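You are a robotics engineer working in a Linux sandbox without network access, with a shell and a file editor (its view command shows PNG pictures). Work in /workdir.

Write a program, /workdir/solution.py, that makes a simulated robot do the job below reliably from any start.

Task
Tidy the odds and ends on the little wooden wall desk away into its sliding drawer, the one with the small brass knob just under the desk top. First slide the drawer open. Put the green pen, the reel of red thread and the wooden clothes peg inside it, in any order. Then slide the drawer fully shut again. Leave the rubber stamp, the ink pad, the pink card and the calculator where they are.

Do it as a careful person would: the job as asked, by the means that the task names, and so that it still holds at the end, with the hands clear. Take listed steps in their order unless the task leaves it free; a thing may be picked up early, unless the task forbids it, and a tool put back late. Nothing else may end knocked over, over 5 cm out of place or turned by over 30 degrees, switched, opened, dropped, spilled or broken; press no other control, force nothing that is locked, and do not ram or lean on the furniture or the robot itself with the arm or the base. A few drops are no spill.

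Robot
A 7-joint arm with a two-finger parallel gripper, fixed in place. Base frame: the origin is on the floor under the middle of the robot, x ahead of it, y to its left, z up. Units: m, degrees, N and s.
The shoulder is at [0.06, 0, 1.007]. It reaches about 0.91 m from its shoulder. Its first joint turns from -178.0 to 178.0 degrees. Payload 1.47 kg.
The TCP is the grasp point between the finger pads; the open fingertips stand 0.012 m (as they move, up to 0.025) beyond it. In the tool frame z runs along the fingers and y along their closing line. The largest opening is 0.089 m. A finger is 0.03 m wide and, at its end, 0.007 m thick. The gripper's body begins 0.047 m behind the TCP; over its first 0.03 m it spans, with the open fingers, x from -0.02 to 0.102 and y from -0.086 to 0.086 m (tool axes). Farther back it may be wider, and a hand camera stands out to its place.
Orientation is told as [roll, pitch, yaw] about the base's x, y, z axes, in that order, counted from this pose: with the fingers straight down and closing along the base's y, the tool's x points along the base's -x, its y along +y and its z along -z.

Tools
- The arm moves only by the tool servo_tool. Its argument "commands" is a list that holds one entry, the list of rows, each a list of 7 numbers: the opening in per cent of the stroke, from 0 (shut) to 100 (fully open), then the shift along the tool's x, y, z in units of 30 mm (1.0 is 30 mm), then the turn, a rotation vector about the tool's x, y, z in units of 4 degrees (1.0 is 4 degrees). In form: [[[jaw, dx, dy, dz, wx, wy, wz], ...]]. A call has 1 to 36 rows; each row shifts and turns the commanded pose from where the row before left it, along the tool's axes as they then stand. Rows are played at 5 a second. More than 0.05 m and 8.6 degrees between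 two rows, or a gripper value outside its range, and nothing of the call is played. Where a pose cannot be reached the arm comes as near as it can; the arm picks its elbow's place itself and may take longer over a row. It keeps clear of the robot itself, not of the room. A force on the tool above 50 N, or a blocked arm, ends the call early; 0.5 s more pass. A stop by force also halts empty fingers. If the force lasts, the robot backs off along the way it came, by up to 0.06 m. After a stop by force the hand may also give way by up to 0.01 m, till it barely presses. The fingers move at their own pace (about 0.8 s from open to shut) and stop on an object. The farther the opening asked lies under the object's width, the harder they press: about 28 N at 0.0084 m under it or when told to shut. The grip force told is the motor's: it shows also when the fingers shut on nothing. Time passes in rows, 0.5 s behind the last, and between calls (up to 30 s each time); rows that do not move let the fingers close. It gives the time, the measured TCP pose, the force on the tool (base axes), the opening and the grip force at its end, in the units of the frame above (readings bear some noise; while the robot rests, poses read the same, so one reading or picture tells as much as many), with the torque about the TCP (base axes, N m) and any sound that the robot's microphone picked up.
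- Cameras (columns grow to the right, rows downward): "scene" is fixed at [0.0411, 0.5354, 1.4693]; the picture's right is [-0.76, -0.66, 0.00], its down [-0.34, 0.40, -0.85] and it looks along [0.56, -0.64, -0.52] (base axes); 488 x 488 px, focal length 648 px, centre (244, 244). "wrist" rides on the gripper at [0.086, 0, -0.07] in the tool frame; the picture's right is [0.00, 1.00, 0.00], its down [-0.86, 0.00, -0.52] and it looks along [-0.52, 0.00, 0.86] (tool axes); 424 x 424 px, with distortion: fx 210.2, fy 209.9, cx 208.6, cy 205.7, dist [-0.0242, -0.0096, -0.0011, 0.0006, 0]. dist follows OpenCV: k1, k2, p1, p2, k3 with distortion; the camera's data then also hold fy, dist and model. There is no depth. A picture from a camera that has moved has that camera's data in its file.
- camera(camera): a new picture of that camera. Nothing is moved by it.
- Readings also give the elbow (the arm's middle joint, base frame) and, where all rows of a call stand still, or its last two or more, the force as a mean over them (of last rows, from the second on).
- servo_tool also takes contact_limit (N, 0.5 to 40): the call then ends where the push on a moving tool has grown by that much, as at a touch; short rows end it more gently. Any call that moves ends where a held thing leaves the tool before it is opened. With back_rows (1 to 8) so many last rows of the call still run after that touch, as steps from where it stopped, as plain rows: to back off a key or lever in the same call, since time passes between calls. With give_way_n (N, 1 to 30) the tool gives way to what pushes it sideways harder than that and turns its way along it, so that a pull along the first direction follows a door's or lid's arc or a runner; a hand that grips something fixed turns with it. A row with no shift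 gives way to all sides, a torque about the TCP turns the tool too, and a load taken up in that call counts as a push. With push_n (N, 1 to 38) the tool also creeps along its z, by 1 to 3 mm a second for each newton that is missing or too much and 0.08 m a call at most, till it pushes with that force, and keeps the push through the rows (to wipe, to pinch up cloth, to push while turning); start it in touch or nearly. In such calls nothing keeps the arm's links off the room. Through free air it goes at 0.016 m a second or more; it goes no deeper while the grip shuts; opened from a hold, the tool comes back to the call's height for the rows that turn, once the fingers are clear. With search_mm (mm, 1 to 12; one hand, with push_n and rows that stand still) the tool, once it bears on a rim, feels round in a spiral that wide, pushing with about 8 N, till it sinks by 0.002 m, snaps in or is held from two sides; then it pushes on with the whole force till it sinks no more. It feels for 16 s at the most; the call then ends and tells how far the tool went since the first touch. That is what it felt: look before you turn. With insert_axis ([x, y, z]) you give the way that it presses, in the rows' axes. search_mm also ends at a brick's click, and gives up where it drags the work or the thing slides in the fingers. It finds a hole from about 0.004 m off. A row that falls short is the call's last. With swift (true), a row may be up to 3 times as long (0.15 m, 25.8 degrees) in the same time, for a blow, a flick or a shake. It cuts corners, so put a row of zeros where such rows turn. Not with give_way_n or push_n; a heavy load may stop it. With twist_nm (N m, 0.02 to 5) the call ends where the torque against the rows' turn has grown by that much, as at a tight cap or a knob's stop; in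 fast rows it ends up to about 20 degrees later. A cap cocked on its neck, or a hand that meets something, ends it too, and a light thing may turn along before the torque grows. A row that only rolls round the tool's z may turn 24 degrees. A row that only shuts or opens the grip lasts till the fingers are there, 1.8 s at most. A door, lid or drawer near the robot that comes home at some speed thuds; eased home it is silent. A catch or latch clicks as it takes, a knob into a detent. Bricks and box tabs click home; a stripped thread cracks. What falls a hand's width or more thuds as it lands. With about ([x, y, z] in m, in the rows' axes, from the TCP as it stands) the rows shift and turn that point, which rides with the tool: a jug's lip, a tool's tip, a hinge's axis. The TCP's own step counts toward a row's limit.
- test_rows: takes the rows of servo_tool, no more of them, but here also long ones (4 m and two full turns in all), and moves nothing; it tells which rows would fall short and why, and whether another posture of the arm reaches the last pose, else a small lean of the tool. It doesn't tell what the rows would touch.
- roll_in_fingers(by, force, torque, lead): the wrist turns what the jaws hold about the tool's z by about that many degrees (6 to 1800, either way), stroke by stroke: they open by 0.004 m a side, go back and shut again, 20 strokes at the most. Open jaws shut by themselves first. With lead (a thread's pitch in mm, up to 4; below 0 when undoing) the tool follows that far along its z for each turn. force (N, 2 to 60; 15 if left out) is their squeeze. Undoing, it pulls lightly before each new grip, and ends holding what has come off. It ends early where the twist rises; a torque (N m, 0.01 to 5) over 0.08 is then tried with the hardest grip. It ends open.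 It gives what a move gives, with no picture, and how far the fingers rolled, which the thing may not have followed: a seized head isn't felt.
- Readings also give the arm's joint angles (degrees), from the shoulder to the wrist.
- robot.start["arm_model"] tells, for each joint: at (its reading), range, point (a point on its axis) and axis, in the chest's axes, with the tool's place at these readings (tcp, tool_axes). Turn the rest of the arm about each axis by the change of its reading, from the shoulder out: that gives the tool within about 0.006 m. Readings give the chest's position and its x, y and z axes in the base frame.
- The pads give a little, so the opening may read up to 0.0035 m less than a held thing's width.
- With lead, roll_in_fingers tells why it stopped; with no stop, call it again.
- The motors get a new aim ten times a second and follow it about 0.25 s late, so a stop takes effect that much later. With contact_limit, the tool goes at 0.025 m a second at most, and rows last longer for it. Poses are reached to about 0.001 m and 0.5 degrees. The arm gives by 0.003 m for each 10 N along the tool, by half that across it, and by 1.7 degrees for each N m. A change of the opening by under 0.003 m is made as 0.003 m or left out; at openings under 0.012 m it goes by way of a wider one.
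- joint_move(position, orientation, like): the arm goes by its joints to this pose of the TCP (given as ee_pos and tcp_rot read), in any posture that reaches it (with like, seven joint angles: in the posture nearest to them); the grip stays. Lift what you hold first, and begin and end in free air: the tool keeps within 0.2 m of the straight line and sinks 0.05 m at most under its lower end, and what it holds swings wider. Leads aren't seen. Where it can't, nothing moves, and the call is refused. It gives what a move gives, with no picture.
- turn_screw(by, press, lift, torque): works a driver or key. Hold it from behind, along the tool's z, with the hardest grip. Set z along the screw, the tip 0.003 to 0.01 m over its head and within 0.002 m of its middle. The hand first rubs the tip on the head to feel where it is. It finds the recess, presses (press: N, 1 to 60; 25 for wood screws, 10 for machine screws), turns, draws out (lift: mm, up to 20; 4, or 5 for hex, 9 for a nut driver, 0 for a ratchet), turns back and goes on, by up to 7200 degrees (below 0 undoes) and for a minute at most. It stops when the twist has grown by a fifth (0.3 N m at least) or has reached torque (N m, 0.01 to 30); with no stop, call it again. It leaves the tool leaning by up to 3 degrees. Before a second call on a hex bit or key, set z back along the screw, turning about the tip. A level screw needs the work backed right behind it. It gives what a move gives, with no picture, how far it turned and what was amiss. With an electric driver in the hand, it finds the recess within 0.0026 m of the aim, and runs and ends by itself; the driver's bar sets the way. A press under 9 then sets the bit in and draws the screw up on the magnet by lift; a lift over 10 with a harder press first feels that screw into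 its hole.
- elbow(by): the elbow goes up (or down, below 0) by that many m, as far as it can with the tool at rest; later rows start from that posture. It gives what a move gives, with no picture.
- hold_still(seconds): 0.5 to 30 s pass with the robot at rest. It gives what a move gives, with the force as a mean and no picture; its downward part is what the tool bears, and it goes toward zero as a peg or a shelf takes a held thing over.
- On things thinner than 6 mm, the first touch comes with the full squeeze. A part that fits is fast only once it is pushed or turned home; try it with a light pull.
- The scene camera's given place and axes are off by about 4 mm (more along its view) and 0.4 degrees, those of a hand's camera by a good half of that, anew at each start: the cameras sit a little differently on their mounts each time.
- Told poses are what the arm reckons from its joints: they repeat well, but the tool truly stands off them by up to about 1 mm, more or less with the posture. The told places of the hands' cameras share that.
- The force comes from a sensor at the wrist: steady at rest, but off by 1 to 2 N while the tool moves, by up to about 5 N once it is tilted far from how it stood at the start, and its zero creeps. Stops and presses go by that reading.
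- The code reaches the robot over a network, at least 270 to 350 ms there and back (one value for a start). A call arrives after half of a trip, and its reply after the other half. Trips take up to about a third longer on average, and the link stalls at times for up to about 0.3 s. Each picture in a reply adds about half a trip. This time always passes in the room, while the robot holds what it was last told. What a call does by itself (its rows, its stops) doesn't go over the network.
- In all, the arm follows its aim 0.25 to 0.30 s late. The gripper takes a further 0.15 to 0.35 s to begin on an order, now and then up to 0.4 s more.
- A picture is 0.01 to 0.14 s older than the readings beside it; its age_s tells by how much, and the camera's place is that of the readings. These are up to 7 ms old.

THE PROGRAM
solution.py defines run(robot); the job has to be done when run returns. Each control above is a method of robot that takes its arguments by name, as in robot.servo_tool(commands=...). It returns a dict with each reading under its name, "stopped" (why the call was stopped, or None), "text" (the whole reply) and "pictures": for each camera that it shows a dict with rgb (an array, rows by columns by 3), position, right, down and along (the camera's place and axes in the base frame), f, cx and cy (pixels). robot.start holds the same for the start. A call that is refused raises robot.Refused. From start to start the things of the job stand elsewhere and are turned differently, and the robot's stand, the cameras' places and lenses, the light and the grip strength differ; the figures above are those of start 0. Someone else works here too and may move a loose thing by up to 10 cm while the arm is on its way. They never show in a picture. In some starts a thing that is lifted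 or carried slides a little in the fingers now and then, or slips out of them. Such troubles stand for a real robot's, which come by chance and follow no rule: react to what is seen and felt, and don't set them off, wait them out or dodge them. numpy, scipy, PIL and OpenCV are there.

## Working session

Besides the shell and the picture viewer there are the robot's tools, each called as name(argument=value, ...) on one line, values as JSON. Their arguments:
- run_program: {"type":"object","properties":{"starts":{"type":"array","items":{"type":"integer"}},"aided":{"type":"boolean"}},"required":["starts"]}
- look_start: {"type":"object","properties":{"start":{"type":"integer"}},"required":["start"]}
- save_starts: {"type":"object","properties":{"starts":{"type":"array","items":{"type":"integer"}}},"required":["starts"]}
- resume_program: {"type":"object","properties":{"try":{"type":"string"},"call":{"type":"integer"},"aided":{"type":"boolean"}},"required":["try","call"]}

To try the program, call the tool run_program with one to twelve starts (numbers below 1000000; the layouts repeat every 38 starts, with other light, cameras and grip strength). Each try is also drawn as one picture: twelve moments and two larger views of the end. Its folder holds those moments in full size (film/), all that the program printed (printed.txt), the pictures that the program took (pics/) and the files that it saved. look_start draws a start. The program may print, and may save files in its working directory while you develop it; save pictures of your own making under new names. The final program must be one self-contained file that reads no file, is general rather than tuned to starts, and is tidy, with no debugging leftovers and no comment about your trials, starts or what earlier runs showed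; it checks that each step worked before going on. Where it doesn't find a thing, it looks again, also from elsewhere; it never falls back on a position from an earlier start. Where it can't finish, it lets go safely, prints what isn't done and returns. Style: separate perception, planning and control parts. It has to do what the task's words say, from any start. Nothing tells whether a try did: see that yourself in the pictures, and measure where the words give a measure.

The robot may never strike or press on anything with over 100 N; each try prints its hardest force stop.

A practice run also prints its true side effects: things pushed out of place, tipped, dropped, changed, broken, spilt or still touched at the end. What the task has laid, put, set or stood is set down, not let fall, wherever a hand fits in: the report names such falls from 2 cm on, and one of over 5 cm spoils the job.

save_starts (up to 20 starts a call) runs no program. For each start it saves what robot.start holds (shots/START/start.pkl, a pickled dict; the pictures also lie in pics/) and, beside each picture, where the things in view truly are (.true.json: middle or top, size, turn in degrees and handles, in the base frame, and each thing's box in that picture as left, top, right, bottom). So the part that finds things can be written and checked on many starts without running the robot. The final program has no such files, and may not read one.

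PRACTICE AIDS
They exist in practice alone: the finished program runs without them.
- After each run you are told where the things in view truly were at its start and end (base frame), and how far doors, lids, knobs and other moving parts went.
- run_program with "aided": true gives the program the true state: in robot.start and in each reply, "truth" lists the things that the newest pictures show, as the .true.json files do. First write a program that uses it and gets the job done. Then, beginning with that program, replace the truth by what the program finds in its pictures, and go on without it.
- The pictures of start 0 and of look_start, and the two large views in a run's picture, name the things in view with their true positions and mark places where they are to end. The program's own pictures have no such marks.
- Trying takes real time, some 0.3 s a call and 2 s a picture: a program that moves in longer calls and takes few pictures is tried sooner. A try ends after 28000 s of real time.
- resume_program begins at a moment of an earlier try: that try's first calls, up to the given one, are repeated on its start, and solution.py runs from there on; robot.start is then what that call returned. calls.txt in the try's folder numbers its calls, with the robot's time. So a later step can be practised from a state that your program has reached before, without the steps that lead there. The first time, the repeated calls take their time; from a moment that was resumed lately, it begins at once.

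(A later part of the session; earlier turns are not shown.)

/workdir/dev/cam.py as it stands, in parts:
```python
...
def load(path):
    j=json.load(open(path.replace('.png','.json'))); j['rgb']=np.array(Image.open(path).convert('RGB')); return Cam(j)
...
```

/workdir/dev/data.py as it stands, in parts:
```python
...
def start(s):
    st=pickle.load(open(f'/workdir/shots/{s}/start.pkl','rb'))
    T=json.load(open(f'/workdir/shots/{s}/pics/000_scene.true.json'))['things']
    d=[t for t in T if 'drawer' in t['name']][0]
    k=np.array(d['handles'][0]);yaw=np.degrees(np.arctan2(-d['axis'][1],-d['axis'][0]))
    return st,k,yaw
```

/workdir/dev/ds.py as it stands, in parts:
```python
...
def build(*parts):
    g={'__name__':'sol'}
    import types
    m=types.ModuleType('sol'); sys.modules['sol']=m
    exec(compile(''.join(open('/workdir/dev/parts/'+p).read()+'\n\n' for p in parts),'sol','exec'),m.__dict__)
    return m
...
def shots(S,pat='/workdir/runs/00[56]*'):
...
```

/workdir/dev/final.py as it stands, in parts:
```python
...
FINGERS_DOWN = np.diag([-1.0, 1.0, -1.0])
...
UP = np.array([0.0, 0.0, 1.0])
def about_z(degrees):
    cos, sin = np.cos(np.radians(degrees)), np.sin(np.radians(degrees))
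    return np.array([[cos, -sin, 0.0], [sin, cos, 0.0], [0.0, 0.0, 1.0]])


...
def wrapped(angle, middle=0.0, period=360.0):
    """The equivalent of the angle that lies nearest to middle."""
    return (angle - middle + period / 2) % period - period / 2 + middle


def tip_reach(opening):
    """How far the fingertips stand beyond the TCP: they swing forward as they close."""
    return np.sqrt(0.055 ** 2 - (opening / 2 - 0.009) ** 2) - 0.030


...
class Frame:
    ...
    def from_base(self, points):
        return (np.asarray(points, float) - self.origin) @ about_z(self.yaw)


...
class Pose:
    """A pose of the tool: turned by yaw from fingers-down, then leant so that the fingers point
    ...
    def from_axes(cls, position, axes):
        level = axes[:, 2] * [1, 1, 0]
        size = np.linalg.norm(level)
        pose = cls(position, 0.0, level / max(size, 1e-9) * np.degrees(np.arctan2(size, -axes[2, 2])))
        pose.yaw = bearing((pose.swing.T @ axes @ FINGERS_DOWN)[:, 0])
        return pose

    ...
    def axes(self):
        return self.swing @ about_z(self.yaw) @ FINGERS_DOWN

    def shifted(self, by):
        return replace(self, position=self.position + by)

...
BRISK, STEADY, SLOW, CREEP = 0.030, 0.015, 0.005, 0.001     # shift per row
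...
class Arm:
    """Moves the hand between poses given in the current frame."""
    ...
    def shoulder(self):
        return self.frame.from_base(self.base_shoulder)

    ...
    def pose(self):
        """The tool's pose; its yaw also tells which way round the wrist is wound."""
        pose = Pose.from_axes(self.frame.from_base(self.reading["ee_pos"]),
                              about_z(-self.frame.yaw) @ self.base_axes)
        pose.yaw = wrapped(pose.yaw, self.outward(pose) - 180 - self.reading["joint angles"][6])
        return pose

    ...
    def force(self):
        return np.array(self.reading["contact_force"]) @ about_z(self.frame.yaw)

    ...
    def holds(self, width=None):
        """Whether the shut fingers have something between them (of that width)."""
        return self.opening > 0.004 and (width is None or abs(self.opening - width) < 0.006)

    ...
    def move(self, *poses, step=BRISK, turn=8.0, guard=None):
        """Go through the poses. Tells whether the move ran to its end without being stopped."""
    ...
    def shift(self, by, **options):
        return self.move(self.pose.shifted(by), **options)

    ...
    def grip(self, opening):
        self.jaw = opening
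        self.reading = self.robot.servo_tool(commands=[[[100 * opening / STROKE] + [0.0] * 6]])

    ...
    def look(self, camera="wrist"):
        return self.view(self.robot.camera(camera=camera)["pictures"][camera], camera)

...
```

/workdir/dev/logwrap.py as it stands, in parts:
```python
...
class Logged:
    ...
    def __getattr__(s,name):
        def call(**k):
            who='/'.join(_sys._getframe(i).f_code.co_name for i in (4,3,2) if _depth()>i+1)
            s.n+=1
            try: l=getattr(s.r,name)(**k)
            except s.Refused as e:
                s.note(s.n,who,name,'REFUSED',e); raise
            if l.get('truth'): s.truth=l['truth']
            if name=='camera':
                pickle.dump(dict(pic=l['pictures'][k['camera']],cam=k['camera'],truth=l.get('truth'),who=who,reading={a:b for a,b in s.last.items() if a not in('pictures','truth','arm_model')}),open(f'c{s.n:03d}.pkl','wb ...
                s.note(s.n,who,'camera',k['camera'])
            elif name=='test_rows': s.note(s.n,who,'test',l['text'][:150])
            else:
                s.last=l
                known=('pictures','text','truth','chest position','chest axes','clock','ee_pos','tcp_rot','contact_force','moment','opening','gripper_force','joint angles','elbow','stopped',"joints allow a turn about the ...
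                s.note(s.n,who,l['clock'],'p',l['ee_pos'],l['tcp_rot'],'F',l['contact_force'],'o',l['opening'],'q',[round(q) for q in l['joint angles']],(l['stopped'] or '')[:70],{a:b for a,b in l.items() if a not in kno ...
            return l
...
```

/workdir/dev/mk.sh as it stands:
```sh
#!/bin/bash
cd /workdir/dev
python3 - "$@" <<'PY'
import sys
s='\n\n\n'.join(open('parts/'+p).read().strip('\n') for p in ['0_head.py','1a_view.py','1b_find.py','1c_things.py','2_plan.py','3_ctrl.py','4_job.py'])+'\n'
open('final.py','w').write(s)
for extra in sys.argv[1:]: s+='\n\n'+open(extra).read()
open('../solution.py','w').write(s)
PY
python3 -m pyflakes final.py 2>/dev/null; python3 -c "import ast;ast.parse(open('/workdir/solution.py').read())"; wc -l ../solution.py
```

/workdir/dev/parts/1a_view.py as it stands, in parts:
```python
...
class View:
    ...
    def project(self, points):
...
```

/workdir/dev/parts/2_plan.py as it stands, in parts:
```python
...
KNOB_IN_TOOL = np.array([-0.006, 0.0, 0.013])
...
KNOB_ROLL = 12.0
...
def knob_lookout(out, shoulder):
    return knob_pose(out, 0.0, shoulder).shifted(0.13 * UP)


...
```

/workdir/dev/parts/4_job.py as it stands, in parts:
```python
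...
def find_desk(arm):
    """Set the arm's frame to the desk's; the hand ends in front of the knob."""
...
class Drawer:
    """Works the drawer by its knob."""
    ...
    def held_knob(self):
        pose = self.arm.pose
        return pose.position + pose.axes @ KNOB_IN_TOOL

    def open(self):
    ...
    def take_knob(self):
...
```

View /workdir/runs/010_start10/film.png

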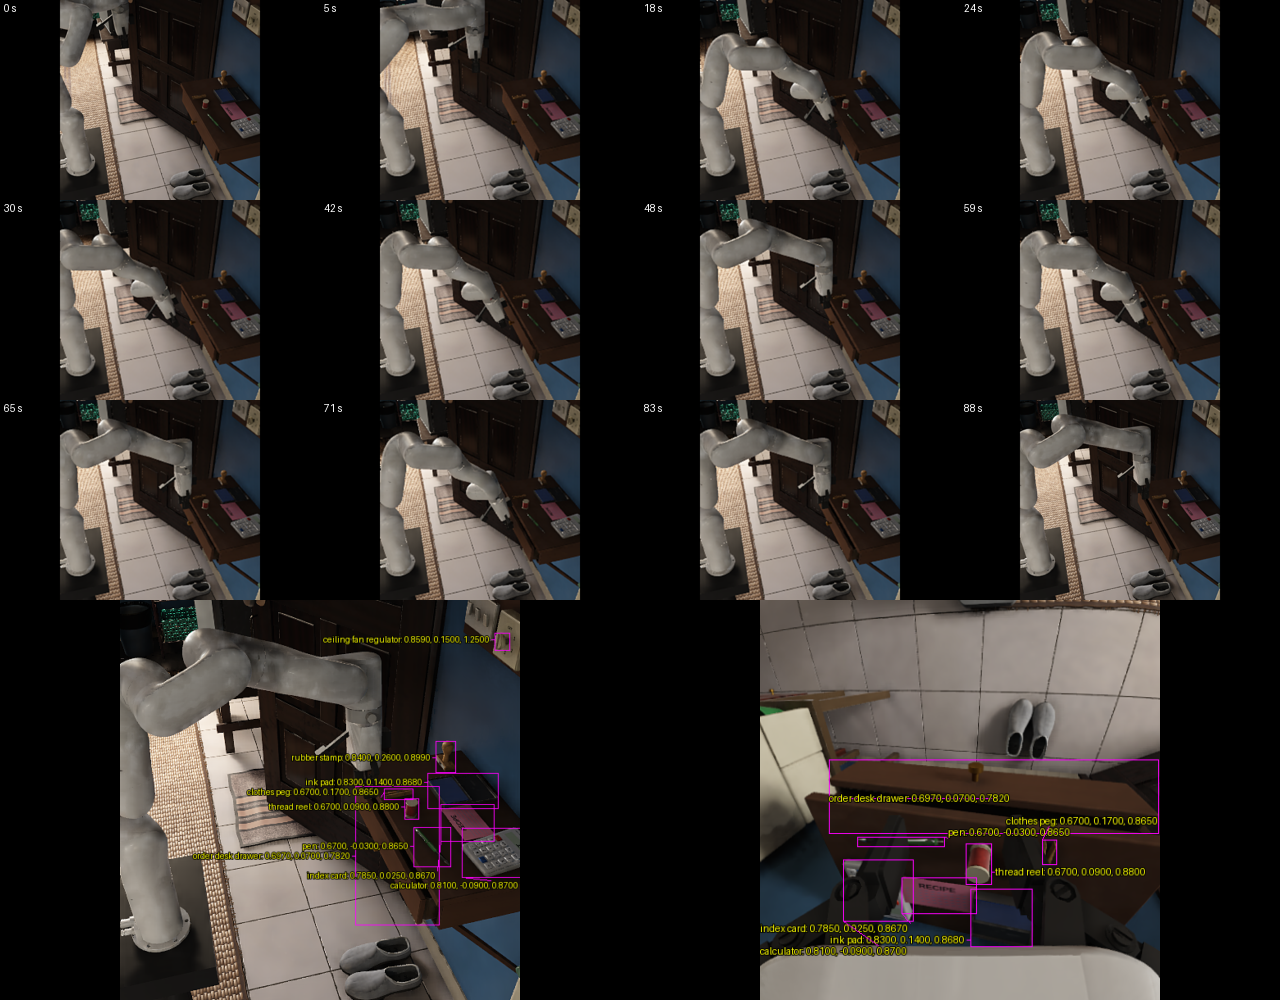

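```bash
cd /workdir; python3 - <<'E'
import pickle,glob,re
import numpy as np
for r in sorted(glob.glob('runs/009*')+glob.glob('runs/010*')+glob.glob('runs/008*')):
    L=[l for l in open(r+'/log.txt') if 'slide/shift' in l]
    F=[np.hypot(*eval(re.search(r'F (\[.*?\])',l).group(1))[:2]) for l in L]
    g=[pickle.load(open(f,'rb'))['reading']['gripper_force'] for f in sorted(glob.glob(r+'/c*.pkl'))]
    print(r, np.round(F,1), max(g))
E
head -30 runs/010_start10/calls.txt | cut -c1-250; cat dev/show.py
```

```text
runs/008_start14 [15.1 15.  14.7 15.2 14.7 14.9 15.3 15.  15.4 15.2 15.4] 0.2
runs/008_start4 [15.4 15.5 15.4 14.6 14.8 14.8 15.  14.7 13.8 14.1 13.8] 0.1
runs/008_start7 [8.8 8.6 8.9 9.3 9.2 9.2 9.2 9.2 9.2 8.6 8.7] 0.2
runs/008_start9 [11.7 11.6 11.8 11.4 12.  11.7 12.3 12.1 11.4 12.1 11.5] 0.3
runs/009_start1 [11.9 11.4 12.2 11.5 11.9 11.6 10.4 11.5 10.1 11.  10.7] 0.5
runs/009_start17 [14.6 14.  14.4 14.  14.7 13.8 14.7 14.2 15.  14.9 14.9] 0.4
runs/009_start2 [8.  7.8 7.4 7.4 6.7 6.6 7.  6.9 7.2 7.  7.1] 0.2
runs/009_start3 [ 9.7  9.9 10.  10.4 10.1  9.9 10.3  9.7 10.3 10.5 10.4] 0.6
runs/009_start5 [15.3 15.  14.7 14.7 14.7 14.8 14.8 15.1 15.6 15.2 15.4] 0.8
runs/009_start9 [11.8 11.2 12.  11.7 12.  12.  11.9 11.9 11.8 12.  12.2] 0.5
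runs/010_start0 [12.2 12.4 11.9 12.3 12.2 12.3 11.9 11.4 12.2 12.  12. ] 0.1
runs/010_start10 [15.   0.2  0.1  0.4  0.1] 0.1
runs/010_start11 [14.  13.8 13.  13.3 13.1 12.8 12.3 12.6 12.  12.2 11.3] 0.2
runs/010_start12 [14.8 15.1 14.8 14.3 14.9 15.6 15.3 15.4 15.4 15.2 15. ] 0.2
runs/010_start13 [13.3 13.5 12.9 13.4 13.6 13.1 13.2 13.3 13.3 13.  13. ] 0.8
runs/010_start15 [12.8 12.6 12.3 11.6 11.9 11.9 12.4 11.4 12.5 11.9 11.4] 0.3
runs/010_start16 [10.4 10.5  9.8 10.4 10.1 10.5 10.7 10.8 10.4 10.4 10.4] 0.9
runs/010_start18 [9.  8.8 8.7 8.7 9.1 8.7 9.4 9.  9.  8.6 8.7] 0.7
runs/010_start19 [11.4 11.4 11.  11.  11.3 11.  11.6 11.2 11.5 11.  11.5] 0.2
runs/010_start6 [8.7 9.  8.6 8.8 9.  9.3 8.7 9.2 9.1 9.6 8.6] 0.3
runs/010_start7 [9.  8.9 9.1 8.7 8.1 8.4 8.9 9.1 8.4 9.2 9. ] 0.3
runs/010_start8 [14.  13.9 13.  13.5 13.7 14.  14.2 14.4 13.6 13.7 14. ] 0.6
1 3.3 s servo_tool
2 4.8 s joint_move
3 5.2 s camera
4 9.6 s servo_tool
5 11.1 s servo_tool
6 11.4 s camera
7 13.4 s servo_tool
8 13.8 s camera
9 15.1 s servo_tool
10 18.4 s servo_tool
11 20.8 s servo_tool
12 21.8 s servo_tool
13 23.9 s servo_tool
14 25.1 s servo_tool
15 26.2 s servo_tool
16 27.9 s servo_tool
17 29.6 s servo_tool
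18 31.3 s servo_tool
19 31.6 s camera
20 33.6 s servo_tool
21 36.8 s servo_tool
22 38.5 s servo_tool
23 39.6 s servo_tool
24 42.0 s servo_tool
25 43.1 s servo_tool
26 44.8 s servo_tool
27 46.6 s servo_tool
28 48.3 s servo_tool
29 48.6 s camera
30 50.5 s servo_tool
import sys,pickle,glob,numpy as np
from PIL import Image,ImageDraw
out=sys.argv[1];cols=int(sys.argv[2]);W=int(sys.argv[3]);fs=sys.argv[4:]
im=Image.new('RGB',(W*cols,W*((len(fs)+cols-1)//cols)))
for i,f in enumerate(fs):
    d=pickle.load(open(f,'rb'));p=Image.fromarray((255*(d['pic']['rgb']/255)**.75).astype('u1')).resize((W,W),Image.LANCZOS)
    ImageDraw.Draw(p).text((4,W-14),f[-22:],fill='blue');im.paste(p,((i%cols)*W,(i//cols)*W))
im.save(out)
```

```bash
cd /workdir; python3 - <<'E'
import pickle,glob,sys
sys.path.insert(0,'dev')
import numpy as np, cv2
from PIL import Image
import ds
S=ds.build('0_head.py','1a_view.py','1b_find.py','1c_things.py','2_plan.py')
tiles=[]
for pat in ['/workdir/runs/010_start10','/workdir/runs/010_start8','/workdir/runs/010_start13','/workdir/runs/010_start16']:
    row=[]
    for sh in ds.shots(S,pat):
        if 'measure_desk' in sh['d']['who'] or 'sight_knob' in sh['d']['who']:
            p=sh['view'].project(np.array([-sh['out'],0,0.]))
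            im=np.asarray(sh['d']['pic']['rgb'])
            c=cv2.getRectSubPix(im,(60,60),tuple(map(float,p)))
            c=np.clip((c/255.)**0.6*255*1.1,0,255).astype(np.uint8)
            row.append(cv2.resize(c,(300,300),interpolation=cv2.INTER_CUBIC))
    tiles.append(np.hstack(row[1:5]))
Image.fromarray(np.vstack(tiles)).save('/tmp/knob.png')
E
```

```text
(no output)
```

View /tmp/knob.png

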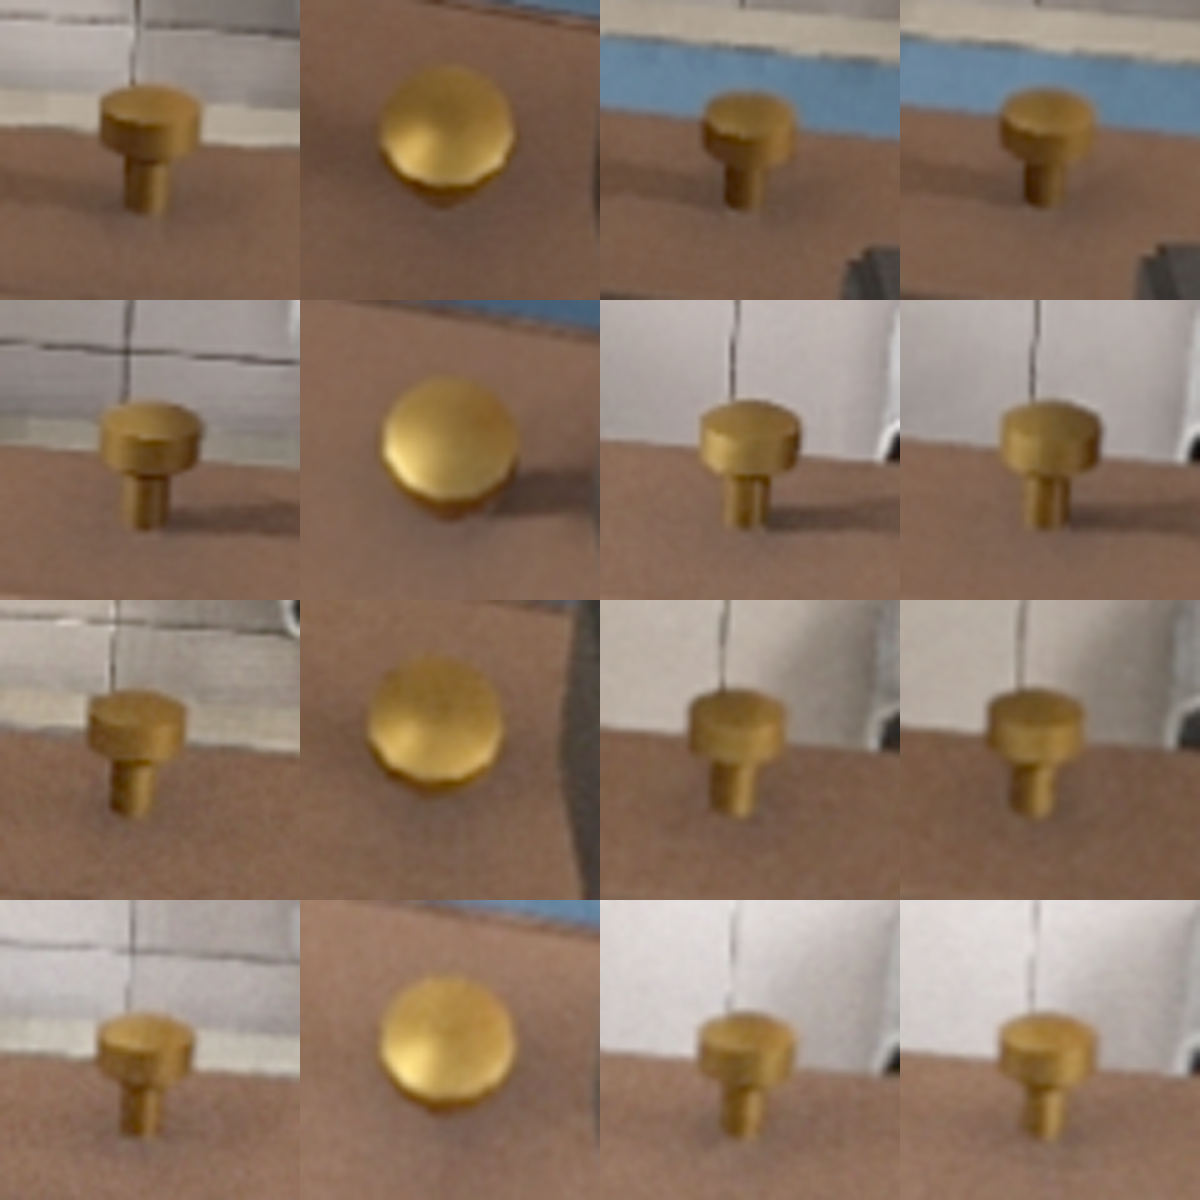

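```bash
cd /workdir; cat > dev/exp_cap.py <<'E'
def run(robot):
    arm = Arm(robot); drawer = Drawer(arm)
    find_desk(arm)
    T = [t for t in robot.start['truth'] if 'handles' in t and 'drawer' in t['name']]
    drawer.take_knob()
    g = arm.reading['gripper_force']
    p0 = arm.pose
    F = []
    for i in range(1, 9):
        arm.move(p0.shifted([0.0012 * i, 0, 0]), step=CREEP) if False else None
        row = [0.0, *(arm.pose.axes.T @ [0.0015, 0, 0] / 0.03), 0, 0, 0]
        arm.reading = robot.servo_tool(commands=[[row]])
        F.append((round(arm.force[0], 1), round(1000 * (arm.pose.position - p0.position)[0], 1)))
        if arm.force[0] < -30: break
    print('grip', g, 'F', ' '.join(f'{f}@{x}' for f, x in F))
    arm.grip(0.046); arm.shift([-0.05, 0, 0.03])
E
dev/mk.sh exp_cap.py
```

```text
1172 ../solution.py
```

run_program(starts=[10,48,86,12,4,2,44,82], aided=true)

```text
start 10: the program ran to its end; ended at 34 s after 22 calls; force stops 0; side effects: none; picture: runs/011_start10/film.png
truly, at the start (base frame, m): order desk drawer middle [0.723, 0.07, 0.782], slid to 0.0 (shut 0.0, open 0.203); pen middle [0.67, -0.03, 0.865], turned -80.0 degrees; thread reel middle [0.67, 0.09, 0.88], turned 0.0 degrees; clothes peg middle [0.67, 0.17, 0.865], turned 0.0 degrees
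truly, at the end (base frame, m): order desk drawer middle [0.723, 0.07, 0.782], slid to 0.0 (shut 0.0, open 0.203); pen middle [0.67, -0.03, 0.865], turned -80.0 degrees; thread reel middle [0.67, 0.09, 0.88], turned 0.0 degrees; clothes peg middle [0.67, 0.17, 0.865], turned 0.0 degrees; index card middle [0.785, 0.025, 0.867], turned 90.0 degrees; ink pad middle [0.83, 0.14, 0.868], turned -90.0 degrees; calculator middle [0.81, -0.09, 0.87], turned -84.0 degrees; rubber stamp middle [0.84, 0.26, 0.899], turned -90.0 degrees
truly, parts that move: order desk drawer slides from 0 (shut) to 203 (open) mm: 0 at the start, 0 to 0 on the way, 0 at the end; ceiling fan regulator turns from 0 (shut) to 240 (open) degrees: 0 at the start, 0 to 0 on the way, 0 at the end
grip 20.9 F -2.5@0.0 -7.7@0.1 -10.1@0.1 -13.3@0.6 -13.5@1.4 -13.6@2.7 -13.7@3.6 -14.4@5.7

start 48: the program ran to its end; ended at 35 s after 22 calls; force stops 0; side effects: none; picture: runs/011_start48/film.png
truly, at the start (base frame, m): order desk drawer middle [0.723, 0.07, 0.782], slid to 0.0 (shut 0.0, open 0.203); pen middle [0.67, -0.03, 0.865], turned -80.0 degrees; thread reel middle [0.67, 0.09, 0.88], turned 0.0 degrees; clothes peg middle [0.67, 0.17, 0.865], turned 0.0 degrees
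truly, at the end (base frame, m): order desk drawer middle [0.723, 0.07, 0.782], slid to -0.0 (shut 0.0, open 0.203); pen middle [0.67, -0.03, 0.865], turned -80.0 degrees; thread reel middle [0.67, 0.09, 0.88], turned 0.0 degrees; clothes peg middle [0.67, 0.17, 0.865], turned 0.0 degrees; index card middle [0.785, 0.025, 0.867], turned 90.0 degrees; ink pad middle [0.83, 0.14, 0.868], turned -90.0 degrees; calculator middle [0.81, -0.09, 0.87], turned -84.0 degrees; rubber stamp middle [0.84, 0.26, 0.899], turned -90.0 degrees
truly, parts that move: order desk drawer slides from 0 (shut) to 203 (open) mm: 0 at the start, 0 to 0 on the way, -0 at the end; ceiling fan regulator turns from 0 (shut) to 240 (open) degrees: 0 at the start, 0 to 0 on the way, 0 at the end
grip 26.8 F -5.5@0.0 -8.6@0.1 -10.8@0.1 -15.8@0.2 -19.3@0.3 -21.3@0.3 -26.2@0.4 -28.4@0.5

start 86: the program ran to its end; ended at 39 s after 22 calls; force stops 0; side effects: none; picture: runs/011_start86/film.png
truly, at the start (base frame, m): order desk drawer middle [0.723, 0.07, 0.782], slid to 0.0 (shut 0.0, open 0.203); pen middle [0.67, -0.03, 0.865], turned -80.0 degrees; thread reel middle [0.67, 0.09, 0.88], turned 0.0 degrees; clothes peg middle [0.67, 0.17, 0.865], turned 0.0 degrees
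truly, at the end (base frame, m): order desk drawer middle [0.723, 0.07, 0.782], slid to -0.0 (shut 0.0, open 0.203); pen middle [0.67, -0.03, 0.865], turned -80.0 degrees; thread reel middle [0.67, 0.09, 0.88], turned 0.0 degrees; clothes peg middle [0.67, 0.17, 0.865], turned 0.0 degrees; index card middle [0.785, 0.025, 0.867], turned 90.0 degrees; ink pad middle [0.83, 0.14, 0.868], turned -90.0 degrees; calculator middle [0.81, -0.09, 0.87], turned -84.0 degrees; rubber stamp middle [0.84, 0.26, 0.899], turned -90.0 degrees
truly, parts that move: order desk drawer slides from 0 (shut) to 203 (open) mm: 0 at the start, 0 to 0 on the way, -0 at the end; ceiling fan regulator turns from 0 (shut) to 240 (open) degrees: 0 at the start, 0 to 0 on the way, 0 at the end
grip 21.7 F -2.0@0.0 -5.5@0.0 -10.8@0.1 -12.5@0.1 -13.8@1.2 -15.4@2.1 -17.9@2.2 -20.1@2.2

start 12: the program ran to its end; ended at 40 s after 22 calls; force stops 0; side effects: none; picture: runs/011_start12/film.png
truly, at the start (base frame, m): order desk drawer middle [0.773, 0.02, 0.782], slid to 0.0 (shut 0.0, open 0.203); pen middle [0.72, -0.08, 0.865], turned -80.0 degrees; thread reel middle [0.72, 0.04, 0.88], turned 0.0 degrees; clothes peg middle [0.72, 0.12, 0.865], turned 0.0 degrees
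truly, at the end (base frame, m): order desk drawer middle [0.773, 0.02, 0.782], slid to 0.0 (shut 0.0, open 0.203); pen middle [0.72, -0.08, 0.865], turned -80.0 degrees; thread reel middle [0.72, 0.04, 0.88], turned 0.0 degrees; clothes peg middle [0.72, 0.12, 0.865], turned 0.0 degrees; index card middle [0.835, -0.025, 0.867], turned 90.0 degrees; ink pad middle [0.88, 0.09, 0.868], turned -90.0 degrees; calculator middle [0.86, -0.14, 0.87], turned -84.0 degrees; rubber stamp middle [0.89, 0.21, 0.899], turned -90.0 degrees
truly, parts that move: order desk drawer slides from 0 (shut) to 203 (open) mm: 0 at the start, 0 to 0 on the way, 0 at the end; ceiling fan regulator turns from 0 (shut) to 240 (open) degrees: 0 at the start, 0 to 0 on the way, 0 at the end
grip 24.0 F -4.2@0.0 -6.8@0.0 -9.7@0.0 -14.5@0.1 -17.3@0.1 -19.8@0.9 -19.9@1.8 -19.9@2.9

start 4: the program ran to its end; ended at 40 s after 22 calls; force stops 0; side effects: none; picture: runs/011_start4/film.png
truly, at the start (base frame, m): order desk drawer middle [0.723, 0.17, 0.782], slid to 0.0 (shut 0.0, open 0.203); pen middle [0.67, 0.07, 0.865], turned -80.0 degrees; thread reel middle [0.67, 0.19, 0.88], turned 0.0 degrees; clothes peg middle [0.67, 0.27, 0.865], turned 0.0 degrees; rice dispenser lid middle [0.713, -0.54, 1.108], turned to -0.0 degrees (shut 0.0, open 84.0)
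truly, at the end (base frame, m): order desk drawer middle [0.723, 0.17, 0.782], slid to 0.0 (shut 0.0, open 0.203); pen middle [0.67, 0.07, 0.865], turned -80.0 degrees; thread reel middle [0.67, 0.19, 0.88], turned 0.0 degrees; clothes peg middle [0.67, 0.27, 0.865], turned 0.0 degrees; index card middle [0.785, 0.125, 0.867], turned 90.0 degrees; ink pad middle [0.83, 0.24, 0.868], turned -90.0 degrees; calculator middle [0.81, 0.01, 0.87], turned -84.0 degrees; rubber stamp middle [0.84, 0.36, 0.899], turned -90.0 degrees
truly, parts that move: order desk drawer slides from 0 (shut) to 203 (open) mm: 0 at the start, 0 to 0 on the way, 0 at the end; rice dispenser lid turns from 0 (shut) to 84 (open) degrees: -0 at the start, -0 to -0 on the way, -0 at the end
grip 27.9 F -4.0@0.0 -6.4@0.0 -10.3@0.1 -13.7@0.1 -15.8@0.1 -20.2@0.2 -22.8@0.4 -23.2@1.9

start 2: the program ran to its end; ended at 36 s after 22 calls; force stops 0; side effects: none; picture: runs/011_start2/film.png
truly, at the start (base frame, m): order desk drawer middle [0.673, 0.07, 0.782], slid to 0.0 (shut 0.0, open 0.203); pen middle [0.62, -0.03, 0.865], turned -80.0 degrees; thread reel middle [0.62, 0.09, 0.88], turned 0.0 degrees; clothes peg middle [0.62, 0.17, 0.865], turned 0.0 degrees
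truly, at the end (base frame, m): order desk drawer middle [0.673, 0.07, 0.782], slid to 0.0 (shut 0.0, open 0.203); pen middle [0.62, -0.03, 0.865], turned -80.0 degrees; thread reel middle [0.62, 0.09, 0.88], turned 0.0 degrees; clothes peg middle [0.62, 0.17, 0.865], turned 0.0 degrees; index card middle [0.735, 0.025, 0.867], turned 90.0 degrees; ink pad middle [0.78, 0.14, 0.868], turned -90.0 degrees; calculator middle [0.76, -0.09, 0.87], turned -84.0 degrees; rubber stamp middle [0.79, 0.26, 0.899], turned -90.0 degrees
truly, parts that move: order desk drawer slides from 0 (shut) to 203 (open) mm: 0 at the start, 0 to 0 on the way, 0 at the end
grip 28.2 F -2.7@0.0 -7.0@0.0 -9.4@0.1 -13.3@0.1 -16.0@0.1 -18.4@0.1 -22.6@0.2 -24.6@0.3

start 44: the program ran to its end; ended at 35 s after 22 calls; force stops 0; side effects: none; picture: runs/011_start44/film.png
truly, at the start (base frame, m): order desk drawer middle [0.723, 0.07, 0.782], slid to 0.0 (shut 0.0, open 0.203); pen middle [0.67, -0.03, 0.865], turned -80.0 degrees; thread reel middle [0.67, 0.09, 0.88], turned 0.0 degrees; clothes peg middle [0.67, 0.17, 0.865], turned 0.0 degrees
truly, at the end (base frame, m): order desk drawer middle [0.723, 0.07, 0.782], slid to -0.0 (shut 0.0, open 0.203); pen middle [0.67, -0.03, 0.865], turned -80.0 degrees; thread reel middle [0.67, 0.09, 0.88], turned 0.0 degrees; clothes peg middle [0.67, 0.17, 0.865], turned 0.0 degrees; index card middle [0.785, 0.025, 0.867], turned 90.0 degrees; ink pad middle [0.83, 0.14, 0.868], turned -90.0 degrees; calculator middle [0.81, -0.09, 0.87], turned -84.0 degrees; rubber stamp middle [0.84, 0.26, 0.899], turned -90.0 degrees
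truly, parts that move: order desk drawer slides from 0 (shut) to 203 (open) mm: 0 at the start, 0 to 0 on the way, -0 at the end
grip 27.9 F -2.4@0.0 -6.6@0.1 -9.5@0.1 -14.0@0.2 -16.5@0.2 -20.5@0.3 -22.6@0.3 -23.1@2.0

start 82: the program ran to its end; ended at 41 s after 22 calls; force stops 0; side effects: none; picture: runs/011_start82/film.png
truly, at the start (base frame, m): order desk drawer middle [0.723, 0.07, 0.782], slid to 0.0 (shut 0.0, open 0.203); pen middle [0.67, -0.03, 0.865], turned -80.0 degrees; thread reel middle [0.67, 0.09, 0.88], turned 0.0 degrees; clothes peg middle [0.67, 0.17, 0.865], turned 0.0 degrees
truly, at the end (base frame, m): order desk drawer middle [0.723, 0.07, 0.782], slid to 0.0 (shut 0.0, open 0.203); pen middle [0.67, -0.03, 0.865], turned -80.0 degrees; thread reel middle [0.67, 0.09, 0.88], turned 0.0 degrees; clothes peg middle [0.67, 0.17, 0.865], turned 0.0 degrees; index card middle [0.785, 0.025, 0.867], turned 90.0 degrees; ink pad middle [0.83, 0.14, 0.868], turned -90.0 degrees; calculator middle [0.81, -0.09, 0.87], turned -84.0 degrees; rubber stamp middle [0.84, 0.26, 0.899], turned -90.0 degrees
truly, parts that move: order desk drawer slides from 0 (shut) to 203 (open) mm: 0 at the start, 0 to 0 on the way, 0 at the end
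grip 28.2 F -2.5@0.1 -5.1@0.1 -9.7@0.1 -13.0@0.2 -17.1@0.2 -19.4@0.3 -21.7@0.3 -24.8@0.5
```

```bash
cd /workdir; cat > dev/exp_hook.py <<'E'
def hook_pose(point, lean, opening, shoulder, roll=15.0):
    side = 1.0 if shoulder[1] <= 0 else -1.0
    turn = Rotation.from_euler("yx", [-lean, -side * roll], degrees=True).as_matrix()
    axes = turn @ about_z(-90) @ FINGERS_DOWN
    radial = Rotation.from_euler("x", -side * roll, degrees=True).as_matrix() @ UP
    place = np.array([point[0], 0, 0]) + point[1] * radial
    pose = Pose.from_axes(place - axes @ [0, opening / 2, tip_reach(opening)], axes)
    return replace(pose, yaw=wrapped(pose.yaw, -90)), radial

def run(robot):
    robot = Logged(robot)
    arm = Arm(robot); drawer = Drawer(arm)
    find_desk(arm)
    T = [t for t in robot.truth if 'handles' in t and 'drawer' in t['name']][0]
    print('true handle in frame', np.round(arm.frame.from_base(T['handles'][0]) * 1000, 1))
    def tip():
        p = arm.pose; q = p.position + p.axes @ [0, arm.opening / 2, tip_reach(arm.opening)]
        return np.round([q[0] * 1000, q @ radial * 1000], 1)
    L = 30.0
    arm.jaw = 0.0
    arm.move(knob_lookout(0.03, arm.shoulder))
    p, radial = hook_pose((-0.03, 0.06), L, 0.0, arm.shoulder); arm.move(p)
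    arm.move(hook_pose((-0.022, -0.003), L, 0.0, arm.shoulder)[0], step=STEADY)
    arm.shift([0.025, 0, 0], step=CREEP, guard=3)
    print('face', tip(), np.round(arm.force, 1), arm.reading['joint angles'])
    arm.shift([-0.004, 0, 0])
    O = 0.03
    arm.jaw = O
    arm.move(hook_pose((-0.014, 0.022), L, O, arm.shoulder)[0], step=SLOW)
    for x in (0.002, 0.005, 0.008, 0.010, 0.012, 0.014):
        if not arm.move(hook_pose((x, 0.018), L, O, arm.shoulder)[0], step=CREEP, guard=4):
            print('x', x, 'stopped on the way', tip(), np.round(arm.force, 1), np.round(arm.reading['moment'], 2)); break
        arm.move(hook_pose((x, -0.002), L, O, arm.shoulder)[0], step=CREEP, guard=3)
        print('x', x, tip(), np.round(arm.force, 1))
        arm.move(hook_pose((x, 0.018), L, O, arm.shoulder)[0], step=SLOW)
    arm.move(hook_pose((0.009, 0.018), L, O, arm.shoulder)[0], step=SLOW)
    arm.move(hook_pose((0.009, -0.002), L, O, arm.shoulder)[0], step=CREEP, guard=3)
    arm.look(); arm.look('scene')
    arm.shift([0.008, 0, 0], step=CREEP, guard=4); print('panel', tip(), np.round(arm.force, 1), np.round(arm.reading['moment'], 2))
    arm.shift([-0.012, 0, 0], step=CREEP, guard=4); print('head', tip(), np.round(arm.force, 1))
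    z = tip()[1] / 1000
    for out, lean in ((0.02, 24), (0.04, 16), (0.06, 10), (0.08, 5), (0.1, 0), (0.14, 0), (0.19, 0)):
        arm.move(hook_pose((0.004 + 0.006 * np.tan(np.radians(lean)) - out, z), lean, O, arm.shoulder)[0], step=SLOW, turn=2, guard=40)
        print(out, lean, tip(), np.round(arm.force, 1), np.round(arm.reading['moment'], 2), arm.opening, np.round(arm.reading['joint angles']))
    arm.look()
    arm.shift([0.003, 0, 0]); arm.shift([0, 0, 0.05], step=SLOW, guard=10); print(np.round(arm.force, 1), tip())
E
dev/mk.sh logwrap.py exp_hook.py
```

```text
1232 ../solution.py
```

run_program(starts=[10,7], aided=true)

```text
start 10: the program ran to its end; ended at 92 s after 46 calls; force stops 0; side effects: none; picture: runs/012_start10/film.png
truly, at the start (base frame, m): order desk drawer middle [0.723, 0.07, 0.782], slid to 0.0 (shut 0.0, open 0.203); pen middle [0.67, -0.03, 0.865], turned -80.0 degrees; thread reel middle [0.67, 0.09, 0.88], turned 0.0 degrees; clothes peg middle [0.67, 0.17, 0.865], turned 0.0 degrees
truly, at the end (base frame, m): order desk drawer middle [0.723, 0.07, 0.782], slid to 0.0001 (shut 0.0, open 0.203); pen middle [0.67, -0.03, 0.865], turned -80.0 degrees; thread reel middle [0.67, 0.09, 0.88], turned 0.0 degrees; clothes peg middle [0.67, 0.17, 0.865], turned 0.0 degrees; index card middle [0.785, 0.025, 0.867], turned 90.0 degrees; ink pad middle [0.83, 0.14, 0.868], turned -90.0 degrees; calculator middle [0.81, -0.09, 0.87], turned -84.0 degrees
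truly, parts that move: order desk drawer slides from 0 (shut) to 203 (open) mm: 0 at the start, 0 to 0.1 on the way, 0.1 at the end; ceiling fan regulator turns from 0 (shut) to 240 (open) degrees: 0 at the start, 0 to 0 on the way, 0 at the end
true handle in frame [-1.1  0.7  1.4]
face [-13.2  -2.3] [0.1 0.1 0.5] [30.7, 17.5, -23.4, 131.5, -69.9, 12.2, -17.3]
x 0.002 [ 2.6 12. ] [0.8 0.2 1.2]
x 0.005 [5.9 8.1] [ 1.1 -0.1  0.7]
x 0.008 [8.1 6.1] [0.  0.  0.7]
x 0.01 [10.2  6. ] [0.1 0.3 0.7]
x 0.012 [11.6 18.3] [-2.2 -0.3  0. ]
x 0.014 stopped on the way [12.8 19. ] [-2.2 -0.2  0. ] [ 0.02  0.04 -0.01]
panel [10.6  6. ] [-1.5 -0.2 -0.1] [ 0.02 -0.02  0.02]
head [6.6 6.8] [ 1.  -0.2  0.9]
0.02 24 [-13.9   5.6] [-0.   0.1  0.1] [-0.01 -0.01  0.  ] 0.0301 [ 25.  15. -15. 133. -52.  18. -34.]
0.04 16 [-33.9   7.8] [-0.1  0.3 -0.3] [-0.05 -0.04 -0.01] 0.0301 [ 22.  13.  -9. 132. -35.  28. -48.]
0.06 10 [-55.3   6.1] [-0.   0.1  0. ] [-0.01  0.   -0.01] 0.0301 [ 21.  12.  -7. 132. -29.  33. -54.]
0.08 5 [-75.1   6.9] [ 0.   0.  -0.3] [-0.01 -0.01 -0.01] 0.0301 [ 20.  11.  -5. 130. -24.  40. -57.]
0.1 0 [-95.6   7.2] [0.2 0.1 0.2] [-0.02  0.02 -0.01] 0.0301 [ 20.  10.  -4. 130. -19.  46. -60.]
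0.14 0 [-136.3    5.7] [-0.1 -0.1 -0.2] [ 0.01 -0.02  0.  ] 0.0301 [ 21.   4.  -4. 138. -21.  44. -57.]
0.19 0 [-186.2    6.9] [0.3 0.  0.3] [ 0.01  0.03 -0.01] 0.0301 [ 22.  -4.  -2. 147. -21.  44. -54.]
[0.1 0.2 0.3] [-182.9   55.8]

start 7: the program ran to its end; ended at 103 s after 45 calls; force stops 0; side effects: order desk drawer is still touched; picture: runs/012_start7/film.png
truly, at the start (base frame, m): order desk drawer middle [0.455, -0.426, 0.782], slid to 0.0 (shut 0.0, open 0.203); pen middle [0.347, -0.459, 0.865], turned -125.0 degrees; thread reel middle [0.431, -0.375, 0.88], turned -45.0 degrees; clothes peg middle [0.488, -0.318, 0.865], turned -45.0 degrees
truly, at the end (base frame, m): order desk drawer middle [0.321, -0.292, 0.782], slid to 0.19 (shut 0.0, open 0.203); pen middle [0.347, -0.459, 0.865], turned -125.0 degrees; order desk drawer top [0.338, -0.309, 0.762], turned -45.0 degrees; thread reel middle [0.431, -0.375, 0.88], turned -45.0 degrees; clothes peg middle [0.488, -0.318, 0.865], turned -45.0 degrees; white candle middle [0.397, -0.263, 0.771], turned -45.0 degrees; white candle middle [0.419, -0.243, 0.771], turned -43.0 degrees; white candle middle [0.435, -0.227, 0.771], turned -45.0 degrees; white candle middle [0.455, -0.206, 0.771], turned -45.0 degrees; index card middle [0.467, -0.502, 0.867], turned 45.0 degrees; ink pad middle [0.58, -0.452, 0.868], turned -135.0 degrees; calculator middle [0.403, -0.601, 0.87], turned -129.0 degrees
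truly, parts that move: order desk drawer slides from 0 (shut) to 203 (open) mm: 0 at the start, 0 to 190 on the way, 190 at the end; ceiling fan regulator turns from 0 (shut) to 240 (open) degrees: 0 at the start, 0 to 0 on the way, 0 at the end
true handle in frame [-1.3 -1.2  3.2]
face [-15.   -2.6] [-0.4  0.   0.3] [48.9, -25.0, -98.6, 155.4, 35.1, -9.8, -133.8]
x 0.002 [ 3.7 12. ] [ 1.8 -0.4  0.7]
x 0.005 [6.5 7.8] [ 1.1 -0.1  0.7]
x 0.008 [8.5 7.8] [ 0.5 -0.1  0.6]
x 0.01 [10.  17.5] [-0.9 -0.1  0.2]
x 0.012 stopped on the way [ 9.9 17.5] [-1.6  0.1  0.4] [ 0.04  0.07 -0.04]
panel [9.9 7.8] [-0.5 -0.2  0.3] [ 0.09  0.04 -0.02]
head [5.4 9.5] [1.3 0.1 2.6]
0.02 24 [-7.7 12.1] [ 9.1 -0.   3. ] [-0.07 -0.1  -0.03] 0.032 [  42.  -16.  -93.  154.   32.    3. -128.]
0.04 16 [-31.9  11.8] [ 9.7 -0.9  5.4] [-0.18 -0.18 -0.08] 0.0323 [  24.   -9.  -77.  152.   28.   17. -123.]
0.06 10 [-52.1  12. ] [10.5  1.4 10.1] [-0.18 -0.25 -0.03] 0.0326 [  14.  -10.  -69.  151.   18.   26. -116.]
0.08 5 [-72.5  11.9] [ 9.8  1.1 12.7] [-0.28 -0.37 -0.05] 0.0326 [   8.  -11.  -65.  150.   11.   33. -110.]
0.1 0 [-93.6  11.5] [10.5 -1.7 14.6] [-0.24 -0.38 -0.07] 0.0326 [   6.  -12.  -63.  150.    6.   39. -107.]
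0.14 0 [-134.4   11.4] [10.5 -0.6 14.9] [-0.23 -0.36 -0.06] 0.0326 [  -6.  -22.  -56.  157.   -5.   39. -100.]
0.19 0 [-186.4   10.8] [10.4 -0.1 13.1] [-0.23 -0.37 -0.07] 0.0323 [-19. -33. -49. 166. -15.  43. -96.]
[ 1.4 -0.4  1.8] [-186.6   10.8]
```

```bash
cd /workdir; cat > dev/exp_skew.py <<'E'
def skewed(knob, lean, shoulder, skew, at):
    side = 1.0 if shoulder[1] <= 0 else -1.0
    axes = Rotation.from_euler("zyx", [-side * skew, -lean, -side * KNOB_ROLL], degrees=True).as_matrix() @ FINGERS_DOWN
    pose = Pose.from_axes(knob - axes @ at, axes)
    return replace(pose, yaw=wrapped(pose.yaw, 180 * (side - 1)))

def run(robot):
    robot = Logged(robot)
    arm = Arm(robot); drawer = Drawer(arm)
    find_desk(arm)
    def true_out():
        arm.look()
        return [t for t in robot.truth if 'handles' in t and 'drawer' in t['name']][0]['now'] * 1000
    def say(w): print(w, 'knob', np.round(drawer.held_knob * 1000, 1), 'F', np.round(arm.force, 1), 'M', np.round(arm.reading['moment'], 2), 'o', arm.opening)
    drawer.take_knob(); say('took')
    arm.move(skewed(drawer.held_knob, 20, arm.shoulder, 28, KNOB_IN_TOOL), step=SLOW, turn=4); say('skewed')
    arm.shift([0, -0.003, 0]); say('preload')
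    for i in range(3):
        arm.shift([-0.03, 0, 0], step=SLOW); say('pull'); print('   true', true_out())
        if not arm.holds(): return
    arm.move(skewed(drawer.held_knob, 0, arm.shoulder, 28, KNOB_IN_TOOL), step=SLOW, turn=4); say('upright'); print('   true', true_out())
    for i in range(3):
        arm.shift([-0.036, 0, 0], step=SLOW); say('pull'); print('   true', true_out())
        if not arm.holds(): return
    for i in range(16):
        arm.shift([-0.003, 0, 0], step=SLOW); print(np.round(drawer.held_knob[0] * 1000, 1), np.round(arm.force, 1), arm.opening, end=' | ')
        if not arm.holds() or arm.force[0] > 35: break
    arm.shift([0.01, 0, 0]); arm.grip(0.04); arm.shift([-0.01, 0, 0.06])
E
dev/mk.sh logwrap.py exp_skew.py
```

```text
1214 ../solution.py
```

run_program(starts=[10,86], aided=true)

```text
start 10: the program ran to its end; ended at 60 s after 41 calls; force stops 0; side effects: none; picture: runs/013_start10/film.png
truly, at the start (base frame, m): order desk drawer middle [0.723, 0.07, 0.782], slid to 0.0 (shut 0.0, open 0.203); pen middle [0.67, -0.03, 0.865], turned -80.0 degrees; thread reel middle [0.67, 0.09, 0.88], turned 0.0 degrees; clothes peg middle [0.67, 0.17, 0.865], turned 0.0 degrees
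truly, at the end (base frame, m): order desk drawer middle [0.521, 0.07, 0.782], slid to 0.2022 (shut 0.0, open 0.203); pen middle [0.67, -0.03, 0.865], turned -80.0 degrees; order desk drawer top [0.545, 0.07, 0.762], turned 0.0 degrees; thread reel middle [0.67, 0.09, 0.88], turned 0.0 degrees; clothes peg middle [0.67, 0.17, 0.865], turned 0.0 degrees; white candle middle [0.555, 0.145, 0.771], turned 0.0 degrees; white candle middle [0.556, 0.174, 0.771], turned 2.0 degrees; white candle middle [0.556, 0.197, 0.771], turned 0.0 degrees; white candle middle [0.555, 0.226, 0.771], turned 0.0 degrees; white candle middle [0.557, 0.249, 0.771], turned 0.0 degrees; index card middle [0.785, 0.025, 0.867], turned 90.0 degrees; ink pad middle [0.83, 0.14, 0.868], turned -90.0 degrees
truly, parts that move: order desk drawer slides from 0 (shut) to 203 (open) mm: 0 at the start, 0 to 202.8 on the way, 202.2 at the end; ceiling fan regulator turns from 0 (shut) to 240 (open) degrees: 0 at the start, 0 to 0 on the way, 0 at the end
took knob [-0.4  0.   0.2] F [ 0.3  2.6 -0.2] M [ 0.1   0.   -0.02] o 0.0218
skewed knob [-0.3 -0.3  0.2] F [ 0.3  2.2 -0.1] M [-0.09  0.08  0.08] o 0.0227
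preload knob [-0.3 -0.3  0.2] F [-0.1  5.2  0. ] M [-0.05  0.08 -0.05] o 0.0227
pull knob [-23.5  -0.3   0.3] F [14.7  5.5 -1. ] M [ 0.06 -0.1   0.01] o 0.0227
   true 23.5
pull knob [-53.8  -0.4   0.4] F [15.3  6.1 -1.5] M [ 0.05 -0.02 -0.01] o 0.0227
   true 53.3
pull knob [-84.   -0.2   0.5] F [15.2  6.5 -3.7] M [ 0.13 -0.02  0.02] o 0.0227
   true 83.6
upright knob [-86.3   0.6   2.4] F [ 5.6  6.  -4.1] M [ 0.82 -0.83  0.5 ] o 0.0227
   true 84.0
pull knob [-118.     1.3    3.1] F [14.3  7.6 -6.7] M [ 0.07 -0.18 -0.02] o 0.0227
   true 115.3
pull knob [-154.8    1.2    3.5] F [14.3  7.8 -9. ] M [ 0.39 -0.34  0.16] o 0.0227
   true 151.9
pull knob [-190.8    1.4    3.7] F [13.9  8.5 -9.3] M [ 0.14 -0.26  0.02] o 0.0227
   true 187.70000000000002
-193.8 [ 14.7   7.7 -10.3] 0.0227 | -196.8 [ 15.    7.7 -10.2] 0.0227 | -200.2 [13.8  7.5 -8.8] 0.0227 | -202.8 [14.7  8.4 -9.9] 0.0227 | -205.8 [14.2  7.9 -9.6] 0.0227 | -206.9 [ 18.8   8.  -11.1] 0.0227 | -208.4 [20.5  9.  -8.9] 0.0227 | -209.9 [21.3  9.8 -8.4] 0.0227 | -215.5 [ 13.1  25.1 -10.1] 0.0157 | -226.2 [-0.2  0.3 -0.4] 0.0 |

start 86: the program ran to its end; ended at 67 s after 42 calls; force stops 0; side effects: none; picture: runs/013_start86/film.png
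truly, at the start (base frame, m): order desk drawer middle [0.723, 0.07, 0.782], slid to 0.0 (shut 0.0, open 0.203); pen middle [0.67, -0.03, 0.865], turned -80.0 degrees; thread reel middle [0.67, 0.09, 0.88], turned 0.0 degrees; clothes peg middle [0.67, 0.17, 0.865], turned 0.0 degrees
truly, at the end (base frame, m): order desk drawer middle [0.523, 0.07, 0.782], slid to 0.2004 (shut 0.0, open 0.203); pen middle [0.67, -0.03, 0.865], turned -80.0 degrees; order desk drawer top [0.547, 0.07, 0.762], turned 0.0 degrees; thread reel middle [0.67, 0.09, 0.88], turned 0.0 degrees; clothes peg middle [0.67, 0.17, 0.865], turned 0.0 degrees; white candle middle [0.557, 0.145, 0.771], turned 0.0 degrees; white candle middle [0.558, 0.174, 0.771], turned 2.0 degrees; white candle middle [0.558, 0.197, 0.771], turned 0.0 degrees; white candle middle [0.557, 0.226, 0.771], turned 0.0 degrees; white candle middle [0.559, 0.249, 0.771], turned 0.0 degrees; index card middle [0.785, 0.025, 0.867], turned 90.0 degrees; ink pad middle [0.83, 0.14, 0.868], turned -90.0 degrees
truly, parts that move: order desk drawer slides from 0 (shut) to 203 (open) mm: 0 at the start, 0 to 202.8 on the way, 200.4 at the end; ceiling fan regulator turns from 0 (shut) to 240 (open) degrees: 0 at the start, 0 to 0 on the way, 0 at the end
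took knob [0.8 0.  0.8] F [ 0.6 -2.5 -0.1] M [0.18 0.1  0.06] o 0.0216
skewed knob [-4.  -0.7 -0.9] F [-8.1 -3.7  2.6] M [0.14 0.32 0.25] o 0.0228
preload knob [-4.  -0.7 -0.9] F [-9.2 -1.2  2.9] M [0.08 0.31 0.16] o 0.0228
pull knob [-25.4  -0.5  -0.7] F [10.3  1.8 -0.5] M [0.04 0.07 0.02] o 0.0228
   true 20.9
pull knob [-54.5  -0.3  -0.8] F [10.3  1.5 -0.2] M [0.09 0.06 0.03] o 0.0228
   true 49.9
pull knob [-84.8  -0.2  -0.9] F [10.2  2.4 -0.9] M [0.13 0.04 0.01] o 0.0228
   true 79.9
upright knob [-87.3   0.8   0.9] F [-0.3  1.7 -0.8] M [ 1.1  -1.29  1.03] o 0.0228
   true 80.69999999999999
pull knob [-119.3    1.4    2. ] F [10.6  5.  -4. ] M [ 0.65 -0.51  0.15] o 0.0228
   true 111.9
pull knob [-156.6    1.9    2.6] F [ 8.5  5.  -1. ] M [ 0.06 -0.07 -0.08] o 0.0228
   true 148.7
pull knob [-192.5    2.     2.8] F [ 9.7  5.5 -3.2] M [ 0.33 -0.21  0.03] o 0.0228
   true 184.4
-195.2 [ 9.8  4.8 -2. ] 0.0228 | -198.0 [ 9.5  6.2 -2.9] 0.0228 | -201.1 [ 9.8  6.2 -3.2] 0.0228 | -203.8 [ 9.6  7.3 -3.6] 0.0228 | -206.7 [ 9.6  6.2 -3. ] 0.0228 | -209.6 [ 9.7  7.5 -4.1] 0.0228 | -211.2 [14.3  5.7 -5.8] 0.0228 | -211.3 [19.2  4.2 -7.8] 0.0228 | -213.0 [21.1  7.7 -9.2] 0.0228 | -217.2 [16.8 14.  -7. ] 0.0207 | -230.5 [ 0. -1.  0.] 0.0 |
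```

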